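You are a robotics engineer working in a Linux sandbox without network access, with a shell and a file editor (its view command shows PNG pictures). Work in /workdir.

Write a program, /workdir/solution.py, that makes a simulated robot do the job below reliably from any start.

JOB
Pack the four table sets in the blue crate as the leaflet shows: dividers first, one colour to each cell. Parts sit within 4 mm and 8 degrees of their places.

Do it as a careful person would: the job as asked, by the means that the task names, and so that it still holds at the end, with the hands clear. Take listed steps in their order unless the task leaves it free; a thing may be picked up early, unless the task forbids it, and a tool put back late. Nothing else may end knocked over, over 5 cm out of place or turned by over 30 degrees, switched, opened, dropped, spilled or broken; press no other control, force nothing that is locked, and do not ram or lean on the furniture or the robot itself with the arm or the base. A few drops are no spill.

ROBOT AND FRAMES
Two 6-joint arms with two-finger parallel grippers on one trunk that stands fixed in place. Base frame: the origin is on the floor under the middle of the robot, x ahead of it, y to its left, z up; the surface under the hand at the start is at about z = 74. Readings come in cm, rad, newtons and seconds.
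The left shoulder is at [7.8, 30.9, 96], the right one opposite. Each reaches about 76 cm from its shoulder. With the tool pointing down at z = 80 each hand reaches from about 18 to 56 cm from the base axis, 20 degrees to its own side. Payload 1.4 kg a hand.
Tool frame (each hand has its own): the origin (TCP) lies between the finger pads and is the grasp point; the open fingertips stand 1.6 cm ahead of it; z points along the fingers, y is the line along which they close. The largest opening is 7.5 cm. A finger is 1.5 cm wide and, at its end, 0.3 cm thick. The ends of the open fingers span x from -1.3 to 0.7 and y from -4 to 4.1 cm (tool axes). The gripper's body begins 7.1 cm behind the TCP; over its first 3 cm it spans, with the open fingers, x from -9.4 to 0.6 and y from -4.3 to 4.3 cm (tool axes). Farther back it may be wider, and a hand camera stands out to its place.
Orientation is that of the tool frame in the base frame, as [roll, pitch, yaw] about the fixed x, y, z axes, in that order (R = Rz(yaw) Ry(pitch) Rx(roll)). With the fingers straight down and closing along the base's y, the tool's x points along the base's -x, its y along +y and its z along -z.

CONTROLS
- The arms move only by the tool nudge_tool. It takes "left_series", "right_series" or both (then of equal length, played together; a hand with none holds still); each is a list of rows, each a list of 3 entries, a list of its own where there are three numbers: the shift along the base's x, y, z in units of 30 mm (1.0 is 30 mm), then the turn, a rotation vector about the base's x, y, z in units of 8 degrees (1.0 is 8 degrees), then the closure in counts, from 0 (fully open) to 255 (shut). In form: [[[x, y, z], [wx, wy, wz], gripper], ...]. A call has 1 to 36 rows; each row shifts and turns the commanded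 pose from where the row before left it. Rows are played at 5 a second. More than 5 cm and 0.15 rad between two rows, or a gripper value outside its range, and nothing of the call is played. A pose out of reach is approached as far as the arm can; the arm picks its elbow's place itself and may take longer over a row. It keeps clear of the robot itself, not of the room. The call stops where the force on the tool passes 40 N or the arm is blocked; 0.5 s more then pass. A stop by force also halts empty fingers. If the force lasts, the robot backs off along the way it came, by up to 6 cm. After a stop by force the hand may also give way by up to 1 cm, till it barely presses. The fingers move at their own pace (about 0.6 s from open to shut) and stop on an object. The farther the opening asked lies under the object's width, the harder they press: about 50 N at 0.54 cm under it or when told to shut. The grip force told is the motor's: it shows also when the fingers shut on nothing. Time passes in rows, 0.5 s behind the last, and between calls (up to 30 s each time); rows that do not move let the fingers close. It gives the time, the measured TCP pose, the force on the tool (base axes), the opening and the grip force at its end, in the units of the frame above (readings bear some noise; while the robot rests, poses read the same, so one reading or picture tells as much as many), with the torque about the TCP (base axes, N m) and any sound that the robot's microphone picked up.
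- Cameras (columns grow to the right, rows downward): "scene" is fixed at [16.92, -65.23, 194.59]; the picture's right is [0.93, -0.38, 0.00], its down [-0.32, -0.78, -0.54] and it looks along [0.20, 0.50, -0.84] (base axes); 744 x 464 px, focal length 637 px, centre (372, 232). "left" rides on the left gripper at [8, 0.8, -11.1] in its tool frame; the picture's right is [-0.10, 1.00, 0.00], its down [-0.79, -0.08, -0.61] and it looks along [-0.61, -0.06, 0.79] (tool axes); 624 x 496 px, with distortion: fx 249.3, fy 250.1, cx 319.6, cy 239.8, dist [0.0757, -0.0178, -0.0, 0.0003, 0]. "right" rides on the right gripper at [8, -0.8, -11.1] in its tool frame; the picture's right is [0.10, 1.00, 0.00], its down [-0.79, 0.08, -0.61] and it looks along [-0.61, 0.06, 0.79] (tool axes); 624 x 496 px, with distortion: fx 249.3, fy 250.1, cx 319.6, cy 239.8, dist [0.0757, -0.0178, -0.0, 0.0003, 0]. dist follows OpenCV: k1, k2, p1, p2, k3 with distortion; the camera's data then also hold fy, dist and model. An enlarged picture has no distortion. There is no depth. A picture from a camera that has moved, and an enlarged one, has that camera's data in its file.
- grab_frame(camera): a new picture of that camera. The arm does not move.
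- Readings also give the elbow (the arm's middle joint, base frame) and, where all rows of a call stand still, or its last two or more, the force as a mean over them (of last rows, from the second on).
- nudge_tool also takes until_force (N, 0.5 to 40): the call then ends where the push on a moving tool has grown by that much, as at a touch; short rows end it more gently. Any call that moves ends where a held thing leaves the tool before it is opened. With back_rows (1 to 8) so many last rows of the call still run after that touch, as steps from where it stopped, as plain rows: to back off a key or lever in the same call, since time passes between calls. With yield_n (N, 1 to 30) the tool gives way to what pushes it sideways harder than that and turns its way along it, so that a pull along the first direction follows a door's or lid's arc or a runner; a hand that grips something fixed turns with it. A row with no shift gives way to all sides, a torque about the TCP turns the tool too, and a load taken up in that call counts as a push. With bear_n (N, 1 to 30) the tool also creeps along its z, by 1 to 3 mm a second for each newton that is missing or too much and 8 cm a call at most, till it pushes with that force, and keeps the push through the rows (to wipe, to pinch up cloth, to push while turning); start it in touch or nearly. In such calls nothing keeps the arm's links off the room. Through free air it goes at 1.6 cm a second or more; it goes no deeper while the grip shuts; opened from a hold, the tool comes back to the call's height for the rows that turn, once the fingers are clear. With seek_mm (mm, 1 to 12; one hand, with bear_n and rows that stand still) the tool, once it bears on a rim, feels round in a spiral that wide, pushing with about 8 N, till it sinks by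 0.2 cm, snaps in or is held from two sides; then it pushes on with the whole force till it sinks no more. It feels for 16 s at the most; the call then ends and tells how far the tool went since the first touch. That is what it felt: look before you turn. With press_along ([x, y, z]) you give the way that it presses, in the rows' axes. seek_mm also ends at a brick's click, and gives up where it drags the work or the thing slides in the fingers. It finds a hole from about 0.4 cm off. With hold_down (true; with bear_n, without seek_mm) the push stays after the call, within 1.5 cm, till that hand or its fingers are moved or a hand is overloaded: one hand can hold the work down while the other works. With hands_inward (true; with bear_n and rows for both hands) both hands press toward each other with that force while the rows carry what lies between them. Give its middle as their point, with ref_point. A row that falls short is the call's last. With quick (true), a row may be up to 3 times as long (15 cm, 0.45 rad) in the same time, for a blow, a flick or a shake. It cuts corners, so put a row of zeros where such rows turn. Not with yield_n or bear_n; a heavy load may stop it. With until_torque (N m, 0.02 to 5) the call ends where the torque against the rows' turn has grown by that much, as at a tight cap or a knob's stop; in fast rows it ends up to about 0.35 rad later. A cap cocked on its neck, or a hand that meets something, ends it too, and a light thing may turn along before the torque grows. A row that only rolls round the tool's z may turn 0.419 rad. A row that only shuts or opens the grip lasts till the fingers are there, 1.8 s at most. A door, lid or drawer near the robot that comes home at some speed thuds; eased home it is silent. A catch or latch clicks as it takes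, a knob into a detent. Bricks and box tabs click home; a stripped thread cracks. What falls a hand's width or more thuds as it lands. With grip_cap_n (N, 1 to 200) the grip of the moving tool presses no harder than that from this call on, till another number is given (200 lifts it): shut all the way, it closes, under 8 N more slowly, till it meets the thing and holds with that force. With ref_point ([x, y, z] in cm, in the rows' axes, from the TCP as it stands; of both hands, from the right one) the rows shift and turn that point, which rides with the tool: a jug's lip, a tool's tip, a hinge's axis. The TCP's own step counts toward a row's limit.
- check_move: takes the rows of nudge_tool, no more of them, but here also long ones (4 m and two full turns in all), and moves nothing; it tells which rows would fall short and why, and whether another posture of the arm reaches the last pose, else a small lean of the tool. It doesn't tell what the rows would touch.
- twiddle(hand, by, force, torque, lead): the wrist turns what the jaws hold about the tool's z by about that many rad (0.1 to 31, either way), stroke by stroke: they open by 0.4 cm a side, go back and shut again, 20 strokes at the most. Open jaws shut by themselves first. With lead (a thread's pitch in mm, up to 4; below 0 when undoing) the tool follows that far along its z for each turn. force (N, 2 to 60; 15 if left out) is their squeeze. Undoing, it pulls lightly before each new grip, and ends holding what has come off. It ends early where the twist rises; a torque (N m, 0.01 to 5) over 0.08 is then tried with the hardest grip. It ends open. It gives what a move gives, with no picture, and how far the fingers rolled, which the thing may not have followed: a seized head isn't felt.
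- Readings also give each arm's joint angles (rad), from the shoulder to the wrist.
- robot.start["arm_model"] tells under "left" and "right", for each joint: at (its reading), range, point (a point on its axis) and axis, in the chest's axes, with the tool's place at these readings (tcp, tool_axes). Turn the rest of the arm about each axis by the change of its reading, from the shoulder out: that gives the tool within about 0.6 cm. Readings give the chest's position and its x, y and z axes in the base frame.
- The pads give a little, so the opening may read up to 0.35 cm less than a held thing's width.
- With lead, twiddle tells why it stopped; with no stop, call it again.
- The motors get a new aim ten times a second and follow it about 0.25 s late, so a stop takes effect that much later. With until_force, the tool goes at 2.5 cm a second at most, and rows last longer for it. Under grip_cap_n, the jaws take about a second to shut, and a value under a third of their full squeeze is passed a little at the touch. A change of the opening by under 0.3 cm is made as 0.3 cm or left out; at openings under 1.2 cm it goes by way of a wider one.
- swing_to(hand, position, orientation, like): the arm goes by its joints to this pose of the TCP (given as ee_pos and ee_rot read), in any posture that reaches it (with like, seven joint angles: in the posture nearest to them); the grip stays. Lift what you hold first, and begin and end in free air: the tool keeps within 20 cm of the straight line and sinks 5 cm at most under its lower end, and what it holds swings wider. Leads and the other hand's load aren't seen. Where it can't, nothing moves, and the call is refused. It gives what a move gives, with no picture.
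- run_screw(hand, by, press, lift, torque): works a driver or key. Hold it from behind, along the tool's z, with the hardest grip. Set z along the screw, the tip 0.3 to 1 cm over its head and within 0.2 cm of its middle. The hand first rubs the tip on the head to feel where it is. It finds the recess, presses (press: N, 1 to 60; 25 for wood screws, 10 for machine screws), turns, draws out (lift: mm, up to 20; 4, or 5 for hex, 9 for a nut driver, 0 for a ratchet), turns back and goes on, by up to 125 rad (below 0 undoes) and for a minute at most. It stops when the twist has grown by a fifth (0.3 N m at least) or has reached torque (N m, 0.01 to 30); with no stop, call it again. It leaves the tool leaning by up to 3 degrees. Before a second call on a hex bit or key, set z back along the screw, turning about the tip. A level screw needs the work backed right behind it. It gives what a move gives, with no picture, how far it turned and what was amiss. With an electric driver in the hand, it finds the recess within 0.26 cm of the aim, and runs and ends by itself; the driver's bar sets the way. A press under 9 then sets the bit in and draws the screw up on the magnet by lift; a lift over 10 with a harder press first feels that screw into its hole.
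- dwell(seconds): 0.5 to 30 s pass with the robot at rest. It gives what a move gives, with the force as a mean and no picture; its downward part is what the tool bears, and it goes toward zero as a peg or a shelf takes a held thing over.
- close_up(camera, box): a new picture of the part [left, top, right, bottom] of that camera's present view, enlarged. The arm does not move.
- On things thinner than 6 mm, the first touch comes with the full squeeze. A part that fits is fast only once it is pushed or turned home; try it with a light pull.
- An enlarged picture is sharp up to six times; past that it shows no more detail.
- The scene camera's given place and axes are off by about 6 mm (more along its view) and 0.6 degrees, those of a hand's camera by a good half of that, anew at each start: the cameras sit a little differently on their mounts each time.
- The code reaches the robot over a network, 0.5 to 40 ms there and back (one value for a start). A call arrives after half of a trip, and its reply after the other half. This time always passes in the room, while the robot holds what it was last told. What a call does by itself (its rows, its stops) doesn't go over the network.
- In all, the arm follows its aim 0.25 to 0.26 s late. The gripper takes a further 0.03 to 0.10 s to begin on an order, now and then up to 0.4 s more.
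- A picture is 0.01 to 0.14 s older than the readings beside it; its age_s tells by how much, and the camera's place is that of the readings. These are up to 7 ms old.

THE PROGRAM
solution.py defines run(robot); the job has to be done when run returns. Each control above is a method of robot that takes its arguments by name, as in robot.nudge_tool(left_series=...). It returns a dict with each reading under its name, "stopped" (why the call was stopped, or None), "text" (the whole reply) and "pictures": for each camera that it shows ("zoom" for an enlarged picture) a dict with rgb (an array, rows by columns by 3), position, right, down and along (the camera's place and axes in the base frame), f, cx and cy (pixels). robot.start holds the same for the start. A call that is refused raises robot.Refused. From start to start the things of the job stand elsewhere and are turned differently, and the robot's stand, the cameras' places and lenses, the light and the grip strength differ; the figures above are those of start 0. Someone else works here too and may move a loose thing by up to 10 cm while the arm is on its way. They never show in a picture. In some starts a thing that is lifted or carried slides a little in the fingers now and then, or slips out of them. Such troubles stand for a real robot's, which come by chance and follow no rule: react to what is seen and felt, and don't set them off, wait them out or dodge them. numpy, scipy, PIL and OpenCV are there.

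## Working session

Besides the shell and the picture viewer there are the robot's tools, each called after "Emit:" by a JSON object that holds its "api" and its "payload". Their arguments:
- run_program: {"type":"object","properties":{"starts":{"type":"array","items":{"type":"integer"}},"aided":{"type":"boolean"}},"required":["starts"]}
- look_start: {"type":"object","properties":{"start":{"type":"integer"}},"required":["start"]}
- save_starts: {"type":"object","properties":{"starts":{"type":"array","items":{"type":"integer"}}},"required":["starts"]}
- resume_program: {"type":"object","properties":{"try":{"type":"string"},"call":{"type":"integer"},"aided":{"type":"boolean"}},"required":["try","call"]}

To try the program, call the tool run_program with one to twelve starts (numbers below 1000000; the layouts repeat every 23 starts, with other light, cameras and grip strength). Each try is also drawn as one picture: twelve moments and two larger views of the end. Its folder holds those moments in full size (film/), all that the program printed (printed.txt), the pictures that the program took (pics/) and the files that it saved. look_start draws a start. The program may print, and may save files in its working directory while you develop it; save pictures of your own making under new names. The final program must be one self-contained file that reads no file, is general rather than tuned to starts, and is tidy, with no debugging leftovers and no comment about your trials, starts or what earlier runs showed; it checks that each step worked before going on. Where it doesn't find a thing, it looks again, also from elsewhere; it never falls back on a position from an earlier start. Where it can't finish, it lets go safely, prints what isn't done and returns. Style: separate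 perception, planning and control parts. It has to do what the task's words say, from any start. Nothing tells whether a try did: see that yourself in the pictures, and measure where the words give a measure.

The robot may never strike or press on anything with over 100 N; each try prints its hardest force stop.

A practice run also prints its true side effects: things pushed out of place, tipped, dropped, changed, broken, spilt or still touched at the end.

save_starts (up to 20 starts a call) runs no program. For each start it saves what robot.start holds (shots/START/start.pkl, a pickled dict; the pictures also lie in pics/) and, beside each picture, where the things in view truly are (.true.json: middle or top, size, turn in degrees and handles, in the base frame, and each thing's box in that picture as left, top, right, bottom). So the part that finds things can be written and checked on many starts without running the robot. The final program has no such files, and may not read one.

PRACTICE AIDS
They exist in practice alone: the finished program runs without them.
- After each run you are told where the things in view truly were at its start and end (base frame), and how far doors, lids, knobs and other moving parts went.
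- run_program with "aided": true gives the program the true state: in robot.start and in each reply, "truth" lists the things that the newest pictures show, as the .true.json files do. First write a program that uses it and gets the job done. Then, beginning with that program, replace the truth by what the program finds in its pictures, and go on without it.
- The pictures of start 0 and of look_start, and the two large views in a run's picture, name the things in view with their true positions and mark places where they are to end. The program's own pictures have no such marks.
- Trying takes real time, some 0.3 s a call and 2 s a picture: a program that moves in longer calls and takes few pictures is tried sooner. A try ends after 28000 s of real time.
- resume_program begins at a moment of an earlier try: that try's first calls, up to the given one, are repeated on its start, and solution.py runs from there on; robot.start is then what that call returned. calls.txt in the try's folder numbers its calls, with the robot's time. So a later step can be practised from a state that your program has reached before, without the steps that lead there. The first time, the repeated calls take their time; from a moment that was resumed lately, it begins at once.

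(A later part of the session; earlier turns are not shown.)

```bash
cd /workdir; cat src/f_control.py; cat dev/t6.py; cat src/z_dev.py; cat dev/ev.sh dev/lg.sh
```

```text
# ======================================================================================================
# CONTROL
# ======================================================================================================

class Setback(Exception):
    """A move or a step did not work out. It may be tried again."""


class Drive:
    """Commands for one arm. Friction makes each joint rest short of its command, so the command leads the goal."""
    LEAST_TURN = 0.0012

    def __init__(self, hand):
        self.hand, self.command, self.closure = hand, hand.reading, 0
        self.in_step = False
        self.heading = np.zeros(6)
        self.friction = np.ones((2, 6))

    def usual_lead(self, q):
        torques = abs(gravity_torques(self.hand.name, q))
        return np.array([4.5, 2.0, 6.0, 8.5, 9.0, 9.0]) / 1000 + torques * np.array([0, 2.0, 2.0, 7.0, 10.0, 0]) / 1000

    def commands_along(self, path):
        """The commands under which the readings follow a path. A joint that is to stay is eased off."""
        commands, reached, lead = [], self.hand.reading, self.command - self.hand.reading
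        limit = self.usual_lead(reached) * np.where(abs(path - reached).max(axis=0) > self.LEAST_TURN, 2.5, 0.5)
        lead = np.clip(lead, -limit, limit)
        for q in path:
            moving = abs(q - reached) > self.LEAST_TURN
            self.heading = np.where(moving, np.sign(q - reached), self.heading)
            needed = self.usual_lead(q) * np.where(self.heading > 0, *self.friction)
            sticking = self.heading * lead - abs(q - self.hand.reading) / 4
            lead, reached = np.where(moving, [self.heading * np.maximum(needed, sticking), q], [lead, reached])
            commands.append(np.clip(reached + lead, JOINT_LOW, JOINT_HIGH))
        return commands

    def learn(self, before):
        """Learns the friction from how far the joints that have just moved rest behind their command."""
        q = self.hand.reading
        share = np.clip(self.heading * (self.command - q) / self.usual_lead(q), 0.3, 2.5)
        for row, sign in zip(self.friction, (1, -1)):
            row += 0.25 * (share - row) * ((self.heading == sign) & (sign * (q - before) > 0.004))

    def rows(self, commands, stride):
        """Rows for nudge_tool that pass through the commands, moving by about stride in each."""
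        poses = [tool_at(self.hand.name, q) for q in [self.command] + commands]
        steps = [twist_between(*pair) for pair in zip(poses, poses[1:])]
        lengths = np.cumsum([0] + [max(np.linalg.norm(step[:3]), 32 * np.linalg.norm(step[3:])) + 1e-6 for step in steps])
        count = math.ceil(lengths[-1] / stride) + min(3, int(1.5 * lengths[-1] / stride))
        paces = np.minimum(np.minimum(np.arange(1, count + 1) / 2, np.arange(count, 0, -1) ** 1.5 / 6), 1)
        rows, last = [], poses[0]
        for length in np.cumsum(paces) / paces.sum() * lengths[-1]:
            q = [np.interp(length, lengths, joint) for joint in np.transpose([self.command] + commands)]
            pose = tool_at(self.hand.name, q)
            rows.append([((pose[:3, 3] - last[:3, 3]) / 3).tolist(),
                         (rotation_vector(pose @ inverse(last)) / (8 * DEG)).tolist(), self.closure])
            last = pose
        self.command = commands[-1]
        return rows

    def pause(self, count):
        return [[[0, 0, 0], [0, 0, 0], self.closure]] * count


class Rig:
    """The robot's controls, in terms of true poses."""

    def __init__(self, robot, world):
        self.robot, self.world = robot, world
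        self.drives = {hand: Drive(hand) for hand in world.hands.values()}
        self.lenses = {camera: (np.array(picture['rgb'].shape[1::-1]), picture['f'], (picture['cx'], picture['cy']))
                       for camera, picture in robot.start['pictures'].items()}

    def call(self, control, **arguments):
        try:
            reply = getattr(self.robot, control)(**arguments)
        except self.robot.Refused as refusal:
            for drive in self.drives.values():
                drive.in_step = False
            raise Setback(f'{control} was refused: {refusal}') from refusal
        self.world.read(reply, {hand: drive.command for hand, drive in self.drives.items()})
        return reply

    def picture(self, camera, target=None, radius=0.0):
        """A new view without distortion: the whole field, or enlarged round a target."""
        size, focal, centre = self.lenses[camera]
        middle, half = size / 2, size / 2
        if target is not None:
            point = apply(inverse(self.world.cameras[camera].pose), target)
            half = half * np.clip(radius * focal / point[2] / half[1], 1 / 6, 1)
            middle = np.clip(point[:2] / point[2] * focal + centre, half, size - half)
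        reply = self.robot.close_up(camera=camera, box=np.concatenate([middle - half, middle + half]).round(2).tolist())
        return self.world.view(camera, reply['pictures']['zoom'])

    def get_in_step(self, hand):
        """Makes the arm's command known, by sending the arm to where it is. It must be in free air."""
        drive = self.drives[hand]
        if not drive.in_step:
            drive.command = np.clip(hand.reading, JOINT_LOW, JOINT_HIGH)
            pose = tool_at(hand.name, drive.command)
            with contextlib.suppress(Setback):
                self.call('swing_to', hand=hand.name, position=pose[:3, 3].tolist(),
                          orientation=Rotation.from_matrix(pose[:3, :3]).as_euler('xyz').tolist())
            drive.in_step = True

    def play(self, hand, rows):
        drive = self.drives[hand]
        for first in range(0, len(rows), 36):
            reply = self.call('nudge_tool', **{f'{hand.name}_series': rows[first:first + 36]})
            if reply['stopped'] or 'out of reach' in reply['text']:
                drive.command, drive.in_step = hand.reading, False
                raise Setback(f'the {hand.name} arm was stopped: ' + (reply['stopped'] or 'out of reach'))

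    def follow(self, hand, path, stride):
        """Moves along joint readings and waits till the arm rests."""
        self.get_in_step(hand)
        drive = self.drives[hand]
        self.play(hand, drive.rows(drive.commands_along(path), stride) + drive.pause(3))

    def fly(self, hand, path):
        """Moves briskly through free air, where the joints' lag tells their friction."""
        before = hand.reading
        self.follow(hand, path, 3.6)
        self.expect(hand, path[-1], 1.5)
        self.drives[hand].learn(before)

    def line(self, hand, *goals, stride=1.5):
        """Moves the tool straight from pose to pose."""
        path = []
        for start, end in zip((hand.pose,) + goals, goals):
            twist = twist_between(start, end)
            count = math.ceil(max(np.linalg.norm(twist[:3]), 20 * np.linalg.norm(twist[3:])) / 0.4 + 1e-9)
            path += [hand.reading_for(start @ from_twist(twist * k / count)) for k in range(1, count + 1)]
        self.follow(hand, path, stride)

    @staticmethod
    def expect(hand, q, tolerance):
        """Makes sure that nothing has kept the tool from where some joint readings put it."""
        if np.linalg.norm((tool_at(hand.name, q) - tool_at(hand.name, hand.reading))[:3, 3]) > tolerance:
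            raise Setback(f'the {hand.name} hand has met something')

    def withdraw(self, hand, distance):
        """Draws open fingers off a part."""
        self.line(hand, moved(hand.pose, distance * way_out(hand.pose)))

    def aim(self, hand, points, frame, targets, tolerances):
        """Trims the wrist till the shoulder alone can lower points that ride with the tool onto their targets.

        The wrist makes the finest steps. Targets and their tolerances are given along the axes of a frame."""
        weights, reluctance = 1 / np.ravel(tolerances), np.diag([1e4, 0, 1e4, 10, 10, 30])
        for patience in np.linspace(1, 2, 8):
            rates = np.vstack([frame[:3, :3].T @ hand.rates(point) for point in points]) * weights[:, None]
            misses = (targets - apply(inverse(frame) @ hand.pose, points)).ravel() * weights
            trim = np.linalg.solve(rates.T @ rates + reluctance ** 2, rates.T @ misses) * (0, 0, 0, 1, 1, 1)
            if abs(rates @ trim).reshape(-1, 3)[:, :2].max() < patience:
                break
            self.follow(hand, [hand.reading + trim], 3.0)

    def lower(self, hand, point, height, tolerance):
        """Takes a point that rides with the tool down to a height, by the shoulder alone, in two pushes at most."""
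        for _ in range(2):
            above = apply(hand.pose, point)[2] - height
            if above > tolerance:
                self.follow(hand, [hand.reading - above / hand.rates(point)[2, 1] * np.eye(6)[1]], 0.6)

    def set_gap(self, hand, gap):
        """Sets the opening that the fingers take in the next move."""
        self.drives[hand].closure = round(255 * (1 - gap / FULL_GAP))

    def grip(self, hand, gap):
        """Eases the arm off whatever it presses on, and then moves the fingers."""
        self.get_in_step(hand)
        drive = self.drives[hand]
        easing = drive.rows(drive.commands_along([hand.reading]), 3.0)
        self.set_gap(hand, gap)
        self.play(hand, easing + drive.pause(2))
exec(open('/workdir/dev/h.py').read())
def truth_world(s):
    st=pickle.load(open(f'/workdir/shots/{s}/start.pkl','rb')); w=World(st)
    for t in json.load(open(f'/workdir/shots/{s}/pics/000_scene.true.json'))['things']:
        k,c,T=truth_pose(t); w.put(Thing(k,c),T,spread_of(.1,.01))
    w.crate=w.things[0]
    y=w.of_kind('divider','yellow')[0].pose@turn('z',90*DEG)
    if y[0,0]<0: y=y@turn('z',math.pi)
    for k,c,T in [('bowl',c,y@shift(a,b)) for c,a,b in(('white',-22,9.5),('green',-9.8,9.5),('green',-22,-2.3),('white',-9.8,-2.3))]+[('spoon',c,y@shift(a,-12.8)) for c,a in(('white',-23.85),('green',-18.25),('white',-12.65),('green',-7.05))]+[('cup','green',shift(*(a*w.of_kind('cup','white')[0].pose[:3,3]+(1-a)*w.of_kind('cup','white')[1].pose[:3,3]))) for a in(1/3,2/3)]:
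        if all(np.linalg.norm(t.pose[:3,3]-T[:3,3])>5 for t in w.of_kind(k,c)): w.put(Thing(k,c),T,spread_of(.1,.01))
    return w
def gs(h): return '(o%.0f t%.0f l%.0f e%.2f)'%(h.grasp.holding[0,3],180-tilt_of(h.grasp.holding)/DEG,abs(math.asin(h.tool[2,1]))/DEG,h.hand.reading_for(h.tool)[2])
def packer(w):
    p=Packer.__new__(Packer); p.world=w; p.steps=leaflet_steps(w.crate); p.latest=None; p.handler=Handler(w,None,None); return p
if __name__=='__main__':
  for s in map(int,sys.argv[2:]):
    w=truth_world(s); t0=time.time(); out=''; p=packer(w)
    while (pl:=p.open_places()):
        t,g,_=p.choose(pl); o=' '+t.kind[0]
        if t.kind[:3] in sys.argv[1]:
          for rests in (p.rests_for(t.kind),[]):
            c=Router(w,t).best_route(g,rests)
            if not c.take: o+='XXXX'; break
            o+='%s%.1f'%(c.take.hand.name[0].upper(),c.take.cost+c.put.cost)+'H'*(c.put.hand is not c.take.hand)
            if t.kind=='divider': o+=gs(c.take)+gs(c.put)*(c.put.hand is not c.take.hand)
            elif t.kind=='spoon': o+='e'*(c.take.grasp.entry_gap>5)
            elif t.kind=='cup': o+='t%.0f'%(180-tilt_of(c.take.grasp.holding)/DEG)
            if c.stop is g: break
            w.put(t,c.stop.pose,spread_of(.1,.01),c.stop.parent); o+='>'
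          out+=o
        if t.parent is None: p.handler.vacated.append((t.kind,Frame(t.pose)))
        w.put(t,g.pose,spread_of(.1,.01),w.crate)
    print(s,w.crate.pose[:2,3].round().astype(int),out,'%.0fs'%(time.time()-t0),flush=True)


# ---- development hooks ----
import pickle as _pk, time as _tm, traceback as _tb
np.set_printoptions(precision=2, suppress=True, linewidth=200)
_F = None; _EV = []; _S = dict(n=0, t=0, truth={}, ids={}, agree={})
def _log(*a): print('%4d %6.1f' % (_S['n'], _S['t']), *a, file=_F, flush=True)
def _id(t): return _S['ids'].setdefault(t, len(_S['ids']))
def _nm(t): return '%s%s%d' % (t.colour[0], t.kind[:3], _id(t))
def _tw(a, b): return twist_between(a, b) * [10, 10, 10, 57.3, 57.3, 57.3]
class _Proxy:
    def __init__(s, r): s._r = r; s.start = r.start; s.Refused = r.Refused
    def __getattr__(s, name):
        def f(**k):
            r = getattr(s._r, name)(**k); _S['n'] += 1; _S['t'] = r.get('time', _S['t'])
            if not r.get('pictures'): _S['truth'] = {}
            elif r.get('truth'):
                T = r['truth']; T = T.get('things') if isinstance(T, dict) else T
                _S['truth'].update({(x['name'], tuple(x['centre'])): x for x in T if 'centre' in x})
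            W = ('sound', 'heard', 'thud', 'click', 'out of reach', 'stop')
            if r.get('stopped') or any(w in r['text'] for w in W[:-1]): _log('TEXT', r['stopped'], [l for l in r['text'].split('\n') if any(w in l for w in W)])
            return r
        return f
def _wrap(cls, name):
    def deco(f):
        orig = getattr(cls, name); setattr(cls, name, lambda *a, **k: f(orig, *a, **k))
    return deco
@_wrap(World, 'read')
def _(o, w, reply, commands=None): o(w, reply, commands); _S['reply'] = reply
@_wrap(World, 'view')
def _(o, w, camera, picture):
    v = o(w, camera, picture); v.n = _S['n']; _S['k'] = v.k = _S.get('k', -1) + 1; return v
def _dump(name, w, views, extra=None):
    _pk.dump((w, [(v.k, v.n, v.camera, v.pose, v.robot) for v in views], extra), open(name, 'wb'))
@_wrap(World, 'observe')
def _(o, w, views, t, *a):
    if t is w.crate: _dump('w%03d.pkl' % _S['n'], w, views, (_S.get('focus'), list(_S['truth'].values())))
    return o(w, views, t, *a)
@_wrap(World, 'discover')
def _(o, w, views, *a): _dump('d%03d.pkl' % _S['n'], w, views, a); return o(w, views, *a)
def _truth_rel(w, t):
    T = list(_S['truth'].values())
    for x in T:
        if x['name'] == 'blue crate': _S['crate'] = shift(*x['centre'][:2], 74) @ turn('z', (x['yaw'] + 90) * DEG)
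    if 'crate' not in _S: return ''
    est = apply(inverse(w.crate.pose) @ t.pose, t.shape.middle)
    c = [(apply(inverse(_S['crate']), x['centre']), x) for x in T if x['name'].startswith(t.colour) and x['name'].endswith(t.kind)]
    c = [e for e in c if np.linalg.norm(e[0] - est) < 6]
    return 'true-est %s tilt %s/%.0f' % (((c[0][0] - est) * 10).round(1), c[0][1]['tilt'], tilt_of(t.pose) / DEG) if c else ''
@_wrap(Scout, 'look')
def _(o, p, cams, f=None, *a, **k):
    w = p.world; before = f and f.local; c0 = w.crate.pose
    views, res = o(p, cams, f, *a, **k); s = ''
    for v in views:
        s += ' ' + v.camera[0] + ':' + ','.join('%d/%d' % w.agreement([v], t) for t in (w.crate, f) if t)
        im = cv2.resize(np.clip(v.rgb[:, :, ::-1] * 1.3, 0, 255).astype(np.uint8), None, fx=1.5, fy=1.5, interpolation=cv2.INTER_CUBIC)
        for t in w.things:
            pose = inverse(v.pose) @ t.pose
            if not v.contains(apply(pose, t.shape.cloud[::10])).any(): continue
            u = (v.project(apply(pose, visible_outline(v, t, pose, w.blockers(v, t, pose)).points)) + .5) * 1.5 - .5
            for q in u: cv2.circle(im, (int(q[0] * 16), int(q[1] * 16)), 10, (255, 0, 255), -1, cv2.LINE_AA, 4)
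        cv2.putText(im, str(v.n), (5, 20), 0, .7, (0, 255, 255), 2); cv2.imwrite('ov%03d.jpg' % v.n, im)
    ends = ''
    if f and f.kind == 'divider' and f.parent: ends = (apply(inverse(w.crate.pose) @ f.pose, [12.7 * X, -12.7 * X]) - (0, 0, 4.6)).ravel().round(2)
    _log('look', res, s, *(('| d', _tw(before, f.local).round(1), _truth_rel(w, f), ends) if f else ()))
    return views, res
@_wrap(Rig, 'follow')
def _(o, rig, h, path, *a, **k):
    q0 = h.reading.copy(); o(rig, h, path, *a, **k); _EV.append(('follow', _S['n'], h.name, q0, path[-1], rig.drives[h].command, h.reading.copy(), rig.drives[h].heading.copy()))
    a, b, c = (tool_at(h.name, q) for q in (q0, path[-1], h.reading))
    _log('  move', h.name[0], (b - a)[:3, 3], 'miss', ((c - b)[:3, 3] * 10).round(1), 'dq', ((h.reading - path[-1]) * 1000).round().astype(int), 'F', np.round(_S['reply'][h.name + '_force']).astype(int), h.gap)
@_wrap(Rig, 'grip')
def _(o, rig, h, gap): o(rig, h, gap); _log('  grip', round(gap, 2), '->', h.gap, h.grip_force)
@_wrap(Handler, 'pick')
def _(o, p, t, hold):
    _S['focus'] = t; _log('PICK', _nm(t), hold.hand.name, 'cost %.1f' % hold.cost, t.pose[:3, 3], 'off %.1f tilt %.0f lean %.0f elbow %.2f' % (hold.grasp.holding[0, 3], 180 - tilt_of(hold.grasp.holding) / DEG, math.asin(hold.tool[2, 1]) / DEG, hold.hand.reading_for(hold.tool)[2])); return o(p, t, hold)
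@_wrap(Handler, 'put_down')
def _(o, p, t, goal, hold):
    _log('PUT', _nm(t), goal.local[:3, 3], 'cost %.1f elbow %.2f' % (hold.cost, hold.hand.reading_for(hold.tool)[2])); r = o(p, t, goal, hold)
    _log('PLACED', _nm(t), ((t.pose - goal.pose)[:3, 3] * 10).round(1), 'tilt %.1f misfit %.2f' % (tilt_of(t.local) / DEG, misfit(t, goal)), _truth_rel(p.world, t)); return r
@_wrap(Scout, 'discover')
def _(o, p, r, wanted):
    old = list(p.world.things); o(p, r, wanted); _log('FOUND', len(p.world.things), *['%s %s' % (_nm(t), t.pose[:3, 3].round(1)) for t in p.world.things if t not in old], 'MISSING', dict(p.world.missing(wanted)))
@_wrap(Setback, '__init__')
def _(o, e, *a):
    o(e, *a); _log('SETBACK', *a); _S['sb'] = _S.get('sb', 0) + 1
    if _S['sb'] > _MAXSB: raise RuntimeError('too many setbacks')
_MAXSB = 2
@_wrap(Packer, 'stand_back')
def _(o, p):
    o(p); _log('FINAL', *['%s%s:%.2f/%d' % (q.colour[0], q.kind[:3], min([misfit(t, q) for t in p.world.of_kind(q.kind, q.colour)] + [99]), q.attempts) for q in p.places])
@_wrap(Packer, 'fill_one')
def _(o, p, *a, **k):
    if sum(q.attempts for q in p.places) > 4 + _MAXSB + sum(q.attempts > 0 for q in p.places): raise RuntimeError('too many redos')
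    r, p.rig.robot = p.rig.robot, None; _pk.dump((p, _S['ids']), open('ck%03d.pkl' % _S['n'], 'wb')); p.rig.robot = r
    return o(p, *a, **k)
class _U(_pk.Unpickler):
    def find_class(s, m, n): return globals()[n] if n in globals() and not m.startswith(('numpy', 'scipy', 'coll')) else super().find_class(m, n)
@_wrap(Packer, '__init__')
def _(o, p, robot):
    if robot.start['time'] == 0: return o(p, robot)
    name = open('/workdir/dev/resume.txt').read().split(); q, _S['ids'] = _U(open('/workdir/runs/%s/ck%03d.pkl' % (name[0], int(name[1])), 'rb')).load()
    vars(p).update(vars(q)); p.rig.robot = robot; _S['n'] = int(name[1]); _S['resumed'] = True
@_wrap(Packer, 'get_bearings')
def _(o, p): _S.get('resumed') or o(p)
_run = run
def run(robot):
    global _F; _F = open('log.txt', 'w'); t0 = _tm.time()
    import sys, types
    if __name__ not in sys.modules or vars(sys.modules[__name__]) is not globals():
        m = sys.modules[__name__] = types.ModuleType(__name__); vars(m).update(globals())
    try: _run(_Proxy(robot))
    except Exception: _log(_tb.format_exc()); print(_tb.format_exc()[-400:])
    finally: _pk.dump((None, _EV), open('events.pkl', 'wb')); print('real %.0f s cpu %.0f' % (_tm.time() - t0, _tm.process_time()))
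for r in "$@"; do echo "== $r"; grep -v "^    " /workdir/runs/$r/log.txt | grep -E "PICK|PLACED|SETBACK|FOUND|TEXT|FINAL|DIPPED|^[A-Za-z]*Error" | sed -E 's/ +/ /g; s/\[ /[/g; s/ \]/]/g; s/\.([] ])/\1/g; s/true-est/te/; s/(FOUND [0-9]+).*MISSING/\1/; s/(PICK [a-z0-9]+ .)[a-z]+ cost ([0-9.]+) \[[^]]*\]/\1 c\2/; s/ (off|tilt|lean|elbow|misfit) / \1/g' | cut -d' ' -f2,4- | cut -c1-230 | awk '/PICK|DIPPED/{printf "%s | ",$0; next}{print}'; done
awk -v a=$2 -v b=$3 '$1>=a&&$1<=b' /workdir/runs/$1/log.txt | sed -E 's/ +/ /g; s/\[ /[/g; s/ \]/]/g; s/\.([] ])/\1/g; s/ dq \[[^]]*\]//; s/look True/L/; s/true-est/te/' | cut -d' ' -f2,4- | grep -v -E "move . \[-?0(\.[0-2][0-9]?)? -?0(\.[0-2][0-9]?)? -?0(\.[01][0-9]?)?\]" | cut -c1-${4:-190}
```

```bash
cd /workdir; cat src/d_world.py
```

```text
# ------------------------------------------------------------------------------------------------------
# Tracking: one Kalman filter over the things, the cameras' mounts and the arms' errors
# ------------------------------------------------------------------------------------------------------

class Frame:
    """Something whose pose in its parent's axes is estimated. Without a parent it stands in the room."""

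    def __init__(self, local=np.eye(4), parent=None):
        self.local, self.parent = local, parent

    @property
    def pose(self):
        return self.local if self.parent is None else self.parent.pose @ self.local

    def own_sensitivity(self):
        return np.eye(6)

    def correct(self, change):
        self.local = self.local @ from_twist(change)


class Thing(Frame):
    def __init__(self, kind, colour, shape=None):
        super().__init__()
        self.kind, self.colour = kind, colour
        self.shape = shape or SHAPES.get(kind) or DIVIDERS[colour]
        self.round = isinstance(self.shape, Vessel)
        self.painted = self.round and colour == 'white'
        self.grasp = None

    @property
    def holder(self):
        return self.parent if isinstance(self.parent, Hand) else None

    @property
    def middle(self):
        return apply(self.pose, self.shape.middle)

    @property
    def slack_pose(self):
        """The pose in which to take it. A spoon that leans in its pocket only comes out freely when upright."""
        pose = self.pose
        if self.kind != 'spoon' or self.holder or tilt_of(pose) > 12 * DEG:
            return pose
        return shift(*apply(pose, 1.5 * Z) - 1.5 * Z) @ turn('z', math.atan2(pose[1, 0], pose[0, 0]))

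    def __str__(self):
        return f'{self.colour} {self.kind}'


class OpenJaws(Shape):
    """The open fingers, by which a hand's camera sees how it sits on its mount."""

    def __init__(self):
        super().__init__([solid.corners + sign * FULL_GAP / 2 * Y
                          for sign, finger in FINGERS.items() for solid in finger.solids])

    def outline(self, eye):
        outline = super().outline(eye)
        return Outline(*(column[(outline.points[:, ::2] > -4.2).all(axis=1)] for column in outline))


class Hand:
    """The true tool. Each joint is off its reading by an offset, its gearing, sag, play and a slow drift."""
    DEVIATIONS = np.array([[0.03] * 6, [0.005] * 6, [0, 0.002, 0.004, 0.012, 0.012, 0], [0.002] * 6, [0.002] * 6])

    def __init__(self, name):
        self.name, self.parent = name, Frame()
        self.errors = np.zeros(self.DEVIATIONS.shape)
        self.errors[3] = -0.0013
        self.reading, self.play, self.gap, self.grip_force = None, np.zeros(6), FULL_GAP, 0.0
        self.local = None

    @property
    def pose(self):
        return self.parent.local @ self.local

    @property
    def empty(self):
        """Whether the fingers are shut on nothing."""
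        return self.gap < 0.08

    def causes(self, q):
        return np.array([np.ones(6), q - (0, 0.5, 1.5, 1, 1.57, 0), gravity_torques(self.name, q) - (0, 9, 5, 0, 0, 0),
                         self.play, np.ones(6)])

    def excess(self, q):
        """How far the true joints lie beyond their readings."""
        return (self.errors * self.causes(q)).sum(axis=0)

    def correct(self, change=0.0):
        self.errors = self.errors + np.resize(change, self.errors.shape)
        self.local = tool_at(self.name, self.reading + self.excess(self.reading))

    def own_sensitivity(self):
        return np.tile(tool_jacobian(self.name, self.reading), len(self.errors)) * self.causes(self.reading).ravel()

    def rates(self, point):
        """How a point that rides with the tool moves through the room for a turn of each joint."""
        return self.pose[:3, :3] @ adjoint(shift(*-point))[:3] @ tool_jacobian(self.name, self.reading)

    def reading_for(self, pose):
        """The joint readings at which the tool truly has a pose."""
        q = joints_for(self.name, inverse(self.parent.local) @ pose)
        return q - self.excess(q - self.errors[0])

    def head(self, tool, gap, fingers=FINGERS):
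        """The two fingers, the palm and the camera for a pose of the tool, as (pose, shape) pairs."""
        return ([(tool @ shift(y=sign * gap / 2), shape) for sign, shape in fingers.items()]
                + [(tool, PALM), (tool, HAND_CAMERA[self.name])])

    def bodies(self, q, gap, fingers=FINGERS):
        """The arm's head and its three links at the readings q."""
        *links, tool = (self.parent.local @ frame for frame in link_frames(self.name, q + self.excess(q)))
        return self.head(tool, gap, fingers) + list(zip(links, ARM_LINKS))


class Tracker:
    MODEL_ERROR = spread_of(0.025, 0.002)

    def __init__(self):
        self.blocks, self.covariance = {}, np.zeros((0, 0))

    def restart(self, frame, spread):
        """Forgets what was known of a frame's errors."""
        if frame not in self.blocks:
            self.blocks[frame] = slice(len(self.covariance), len(self.covariance) + len(spread))
            self.covariance = np.pad(self.covariance, (0, len(spread)))
        self.covariance[self.blocks[frame]] = self.covariance[:, self.blocks[frame]] = 0
        self.loosen(frame, spread)

    def loosen(self, frame, spread):
        self.covariance[self.blocks[frame], self.blocks[frame]] += spread

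    def leave_behind(self, frame):
        """A frame that stays where another one is now, and takes over all that is known of that place."""
        place = Frame(frame.local, frame.parent)
        self.blocks[place] = self.blocks.pop(frame)
        return place

    def save(self):
        return self.covariance.copy(), [(frame, dict(vars(frame))) for frame in self.blocks]

    def restore(self, saved):
        self.covariance = saved[0].copy()
        for frame, state in saved[1]:
            vars(frame).update(state)

    def drift(self, hand, travel):
        """Lets a hand's drift wander as its joints travel."""
        kept = math.exp(-travel / 0.6)
        rows = np.arange(self.blocks[hand].stop - 6, self.blocks[hand].stop)
        self.covariance[rows] *= kept
        self.covariance[:, rows] *= kept
        self.covariance[rows, rows] += (1 - kept ** 2) * Hand.DEVIATIONS[-1] ** 2

    def sensitivity(self, frame):
        if frame.parent is None:
            matrix = np.zeros((6, len(self.covariance)))
        else:
            matrix = adjoint(inverse(frame.local)) @ self.sensitivity(frame.parent)
        matrix[:, self.blocks[frame]] += frame.own_sensitivity()
        return matrix

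    def relation(self, origin, frame):
        """A frame's pose in another's axes, its spread, and its sensitivity to the filter's state."""
        pose = inverse(origin.pose) @ frame.pose
        matrix = self.sensitivity(frame) - adjoint(inverse(pose)) @ self.sensitivity(origin)
        return pose, matrix @ self.covariance @ matrix.T + self.MODEL_ERROR, matrix

    def absorb(self, camera, thing, sighting):
        """Corrects all frames by a sighting; after a large correction, once more from there."""
        for _ in range(2):
            pose, spread, matrix = self.relation(camera, thing)
            damping = np.linalg.inv(np.eye(6) + sighting.information @ spread)
            lever = self.covariance @ matrix.T
            change = lever @ damping @ (sighting.information @ twist_between(pose, sighting.pose) + sighting.pull)
            for frame, block in self.blocks.items():
                frame.correct(change[block])
            if np.linalg.norm(matrix[:3] @ change) < 1.0:
                break
        self.covariance -= lever @ damping @ sighting.information @ lever.T
        self.covariance = (self.covariance + self.covariance.T) / 2


class World:
    """What is known of the robot and of the things on the table."""
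    GOOD, SURPRISE = 0.55, 30

    def __init__(self, start):
        self.tracker, self.things, self.crate = Tracker(), [], None
        self.hands = {name: Hand(name) for name in HANDS}
        for hand in self.hands.values():
            self.tracker.restart(hand.parent, spread_of(0.2, (0.008, 0.008, 0.001), shift(*arm_base(hand.name))))
            self.tracker.restart(hand, np.diag(Hand.DEVIATIONS.ravel() ** 2))
        self.read(start)
        self.cameras = {}
        for name, picture in start['pictures'].items():
            pose, hand = shift(*picture['position']), self.hands.get(name)
            axes = np.column_stack([picture[axis] for axis in ('right', 'down', 'along')])
            pose[:3, :3] = Rotation.from_matrix(axes).as_matrix()
            self.cameras[name] = Frame(inverse(tool_at(name, hand.reading)) @ pose if hand else pose, hand)
            self.tracker.restart(self.cameras[name], spread_of((0.35, 0.35, 0.6), 0.007) if hand
                                 else spread_of((0.7, 0.7, 1.3), 0.012))
        self.jaws = {name: Thing('jaws', 'dark', OpenJaws()) for name in HANDS}
        for name, jaws in self.jaws.items():
            jaws.parent = self.hands[name]
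            self.tracker.restart(jaws, spread_of(0.04, 0.005))

    def read(self, reply, commands=None):
        """Takes in the readings of a reply; the joints' commands tell on which side of their play they lie."""
        for name, hand in self.hands.items():
            pose = shift(*reply[f'{name}_ee_pos'])
            pose[:3, :3] = Rotation.from_euler('xyz', reply[f'{name}_ee_rot']).as_matrix()
            reading = np.delete(np.array(reply[f'{name}_joint angles'], float), 2)
            weights = np.repeat([1 / 0.01, 1 / 0.001], 3)
            rows = np.vstack([tool_jacobian(name, reading) * weights[:, None], np.eye(6) / 0.001])
            misfit = np.append(twist_between(tool_at(name, reading), pose) * weights, np.zeros(6))
            reading += np.linalg.lstsq(rows, misfit, rcond=None)[0]
            if commands:
                self.tracker.drift(hand, np.linalg.norm(reading - hand.reading))
                hand.play = np.clip((commands[hand] - reading) / (0.002, 0.01, 0.01, 0.008, 0.008, 0.008), -1, 1)
            hand.reading = reading
            hand.gap, hand.grip_force = reply[f'{name}_finger_gap'], reply[f'{name}_finger_force']
            hand.correct()

    def put(self, thing, pose, spread, parent=None):
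        """Believes a thing to be at a pose in the room from now on, and to move with a parent."""
        thing.parent, thing.local = parent, pose if parent is None else inverse(parent.pose) @ pose
        self.tracker.restart(thing, spread)
        if thing not in self.things:
            self.things.append(thing)

    def of_kind(self, kind, colour=None):
        return [thing for thing in self.things if thing.kind == kind and colour in (None, thing.colour)]

    def missing(self, wanted):
        """What is not known of the wanted numbers for each kind and colour."""
        return wanted - Counter((thing.kind, thing.colour) for thing in self.things)

    def load_of(self, hand):
        return next((thing for thing in self.things if thing.parent is hand), None)

    def other(self, hand):
        return next(other for other in self.hands.values() if other is not hand)

    def view(self, camera, picture):
        """A picture that was taken just now."""
        bodies = [body for hand in self.hands.values() for body in hand.bodies(hand.reading, hand.gap, FINGER_COVERS)
                  if body[1] is not HAND_CAMERA.get(camera)]
        pose = self.cameras[camera].pose
        return View(camera, picture, pose, triangles_from(pose, bodies + [(np.eye(4), TRUNK)]))

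    def blockers(self, view, thing, pose):
        """The triangles that may hide a thing at a pose, both in a camera's axes."""
        middle, bodies = apply(pose, thing.shape.middle), []
        for other in self.things:
            centre = apply(inverse(view.pose) @ other.pose, other.shape.middle)
            nearest = middle * np.clip(centre @ middle / (middle @ middle), 0, 1)
            if other is not thing and np.linalg.norm(centre - nearest) < other.shape.radius + thing.shape.radius:
                bodies.append((other.pose, other.shape))
        return np.concatenate([view.robot, triangles_from(view.pose, bodies)])

    def see_jaws(self, view):
        """Corrects a hand camera's mount by the open fingers in its picture."""
        jaws = self.jaws[view.camera]
        expected, spread, _ = self.tracker.relation(self.cameras[view.camera], jaws)
        sighting = fit_outline(view, jaws, expected, spread, np.zeros((0, 3, 3)))
        if sighting and sighting.quality > self.GOOD:
            self.tracker.absorb(self.cameras[view.camera], jaws, sighting)
            view.pose = self.cameras[view.camera].pose

    def fit(self, view, thing, expected, spread):
        """Fits a thing near a pose in the camera's axes. None if too little of it shows."""
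        if not view.contains(apply(expected, thing.shape.cloud[::10])).any():
            return None
        blockers = self.blockers(view, thing, expected)
        sighting = fit_outline(view, thing, expected, spread, blockers)
        if sighting and sighting.quality < 0.8 and np.trace(spread[:3, :3]) > 0.6:
            search = ColourSearch(view, thing, expected[2, 3], view.mask_of(view.robot))
            second = fit_outline(view, thing, expected, spread, blockers, search.near(expected, spread))
            if second and second.quality * second.count > sighting.quality * sighting.count:
                return second
        return sighting

    def take_in(self, view, thing):
        """Corrects all estimates by a thing in a picture, if it shows there about where it is expected."""
        view.pose = self.cameras[view.camera].pose
        sighting = self.fit(view, thing, *self.tracker.relation(self.cameras[view.camera], thing)[:2])
        if sighting and sighting.quality > self.GOOD and sighting.surprise < self.SURPRISE:
            self.tracker.absorb(self.cameras[view.camera], thing, sighting)
            view.pose = self.cameras[view.camera].pose
        return sighting

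    def agreement(self, views, thing):
        """How many points of a thing's outline lie on edges, and how many should show, as it is now believed to be."""
        matched = shown = 0
        for view in views:
            view.pose = self.cameras[view.camera].pose
            sighting = self.fit(view, thing, inverse(view.pose) @ thing.pose, 3 * Tracker.MODEL_ERROR)
            if sighting:
                matched += sighting.count * sighting.quality * ramp(sighting.surprise, 40, 10)
                shown += sighting.count
        return matched, shown

    def observe(self, views, thing):
        """Updates by a thing in pictures of one moment. It may have moved a little, if that fits better.

        True if it was found, False if not, None if no picture shows its place."""
        slack = (held_spread(thing, thing.local) if thing.holder
                 else resting_spread(thing.pose, 0.5, SPIN_DOUBT[thing.kind], *((0.4, 0.08) if thing.parent else (0.05, 0.005))))
        creep = slack / 100 if thing.holder else resting_spread(thing.pose, 0.05, SPIN_DOUBT[thing.kind] / 10, 0, 0)
        before, best = self.tracker.save(), (-math.inf,)
        for share, first in itertools.product((0, 1), range(len(views))):
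            self.tracker.restore(before)
            self.tracker.loosen(thing, slack if share else creep)
            for view in views[first:] + views[:first]:
                self.take_in(view, thing)
            matched, shown = self.agreement(views, thing)
            score = matched - 0.4 * shown - share * (0.05 * shown + 5)
            if score > best[0]:
                best = score, self.tracker.save(), matched > self.GOOD * shown if shown else None
            if matched >= 0.85 * shown:
                break
        self.tracker.restore(best[1])
        return best[2]

    def candidates(self, view, thing, rests, yaws):
        """Poses in the room at which a picture may show a thing resting, apart from the other known things."""
        known = [(other.pose, other.shape) for other in self.things if other not in (thing, self.crate)]
        hidden = view.mask_of(np.concatenate([view.robot, triangles_from(view.pose, known)]))
        search = ColourSearch(view, thing, 1.15 * (view.pose[2, 3] - TRAY_Z - 4), hidden)
        for rest in rests:
            spread = resting_spread(rest, 0.5, SPIN_DOUBT[thing.kind], 0.1, 0.02)
            for pose in search.resting(view.pose, rest, yaws):
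                sighting = fit_outline(view, thing, pose, spread, self.blockers(view, thing, pose))
                if sighting and sighting.quality > self.GOOD:
                    yield come_to_rest(view.pose @ sighting.pose, rest, view.pose[:3, 3])

    def support(self, views, thing, pose):
        """How well several pictures agree that a thing rests near a pose, and the pose that they agree on."""
        spread = resting_spread(pose, 0.35, SPIN_DOUBT[thing.kind], 0.25, 0.025)
        information = np.linalg.inv(resting_spread(pose, 1.0, SPIN_DOUBT[thing.kind]))
        pull, votes = np.zeros(6), []
        for view in views:
            sighting = self.fit(view, thing, inverse(view.pose) @ pose, spread)
            if sighting is None:
                continue
            shown = sighting.count / len(thing.shape.outline(inverse(sighting.pose)[:3, 3]).points)
            filled = colour_fill(view, thing, sighting.pose, self.blockers(view, thing, sighting.pose))
            votes.append(shown * max(-0.3, min(sighting.quality - 0.015 * sighting.surprise, filled + 0.2) - 0.5))
            if votes[-1] > 0:
                weight = np.linalg.solve(np.eye(6) + sighting.information @ spread, sighting.information)
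                information += weight
                pull += weight @ twist_between(pose, view.pose @ sighting.pose)
        return sum(votes) - 0.7 * max(votes + [0]), pose @ from_twist(np.linalg.solve(information, pull))

    def discover(self, views, wanted):
        """Adds things that several pictures show standing; wanted gives the number for each kind and colour."""
        found = []
        for (kind, colour), number in wanted.items():
            if len(self.of_kind(kind, colour)) < number:
                sample = Thing(kind, colour)
                poses = [pose for view in views
                         for pose in self.candidates(view, sample, [shift(z=TRAY_Z)], STANDING_YAWS[kind])]
                found += [(*self.support(views, sample, pose), Thing(kind, colour))
                          for pose in apart(np.array(poses), 0.7, 20)]
        for score, pose, thing in sorted(found, key=lambda entry: -entry[0]):
            if (score > 0.2 and len(self.of_kind(thing.kind, thing.colour)) < wanted[thing.kind, thing.colour]
                    and not any(overlap(thing, pose, other) for other in self.things)):
                self.put(thing, pose, resting_spread(pose, 0.4, SPIN_DOUBT[thing.kind], 0.05,
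                                                     0.003 if thing.round else 0.03))

    def discover_crate(self, view):
        """Finds the crate in a picture, turned as little as can be from how it was believed to stand."""
        crate = self.crate or Thing('crate', 'blue')
        search = ColourSearch(view, crate, view.pose[2, 3] - TABLE_Z, view.mask_of(view.robot))
        for pose in search.resting(view.pose, shift(z=TABLE_Z), STANDING_YAWS['crate']):
            sighting = self.fit(view, crate, pose, spread_of(2.0, 0.06))
            if sighting and sighting.quality * sighting.count > 90:
                pose = come_to_rest(view.pose @ sighting.pose, shift(z=TABLE_Z), view.pose[:3, 3])
                pose = max((pose @ turn('z', quarter * 90 * DEG) for quarter in range(4)),
                           key=lambda turned: turned[:3, 0] @ crate.pose[:3, 0])
                self.crate = crate
                self.put(crate, pose, resting_spread(pose, 3.0, 0.05, 0.05))
                return self.observe([view], crate)
        return False


STANDING_YAWS = {'crate': (-45 * DEG, 45 * DEG), 'divider': (65 * DEG, 115 * DEG), 'spoon': (-10 * DEG, 10 * DEG),
                 'dish': (0, 0), 'bowl': (0, 0), 'cup': (0, 0)}
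SPIN_DOUBT = {'crate': 0.03, 'divider': 0.03, 'spoon': 0.1, 'dish': 0.002, 'bowl': 0.002, 'cup': 0.002}
# How a part that is let go settles off its aim: sideways, about the vertical, in height and in tilt.
SETTLING = {'divider': (0.04, 0.003, 0.02, 0.002), 'spoon': (0.06, 0.08, 0.02, 0.03), 'dish': (0.2, 0, 0.02, 0.002),
            'bowl': (0.2, 0, 0.03, 0.005), 'cup': (0.2, 0, 0.04, 0.015)}


def held_spread(thing, local):
    """How a thing may sit otherwise between the fingers. A flat one can only slide and turn along their pads."""
    side, twist = {'divider': (0.015, 0.002), 'spoon': (0.08, 0.03)}.get(thing.kind, (0.15, 0.08))
    return spread_of((0.4, side, 0.4), (twist, 0.08, min(twist, 0.04)), inverse(local) @ shift(z=0.7))


def triangles_from(camera, bodies):
    """The triangles of (pose, shape) pairs in a camera's axes."""
    return np.concatenate([np.zeros((0, 3, 3))]
                          + [apply(inverse(camera) @ pose, shape.triangles) for pose, shape in bodies])


def come_to_rest(pose, rest, eye):
    """A seen pose, given the tilt of a resting pose and slid along its line of sight to that one's height."""
    ray, spin = pose[:3, 3] - eye, pose @ inverse(rest)
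    x, y, _ = eye + ray * (rest[2, 3] - eye[2]) / ray[2]
    return shift(x, y) @ turn('z', math.atan2(spin[1, 0], spin[0, 0])) @ rest


def overlap(thing, pose, other):
    """Whether a thing at a pose would stand where another one is."""
    def covers(shape, frame, point):
        return (abs(apply(inverse(frame), point)[:2]) < shape.corners[:, :2].max(axis=0) + 1.0).all()
    return covers(other.shape, other.pose, pose[:3, 3]) or covers(thing.shape, pose, other.pose[:3, 3])
```

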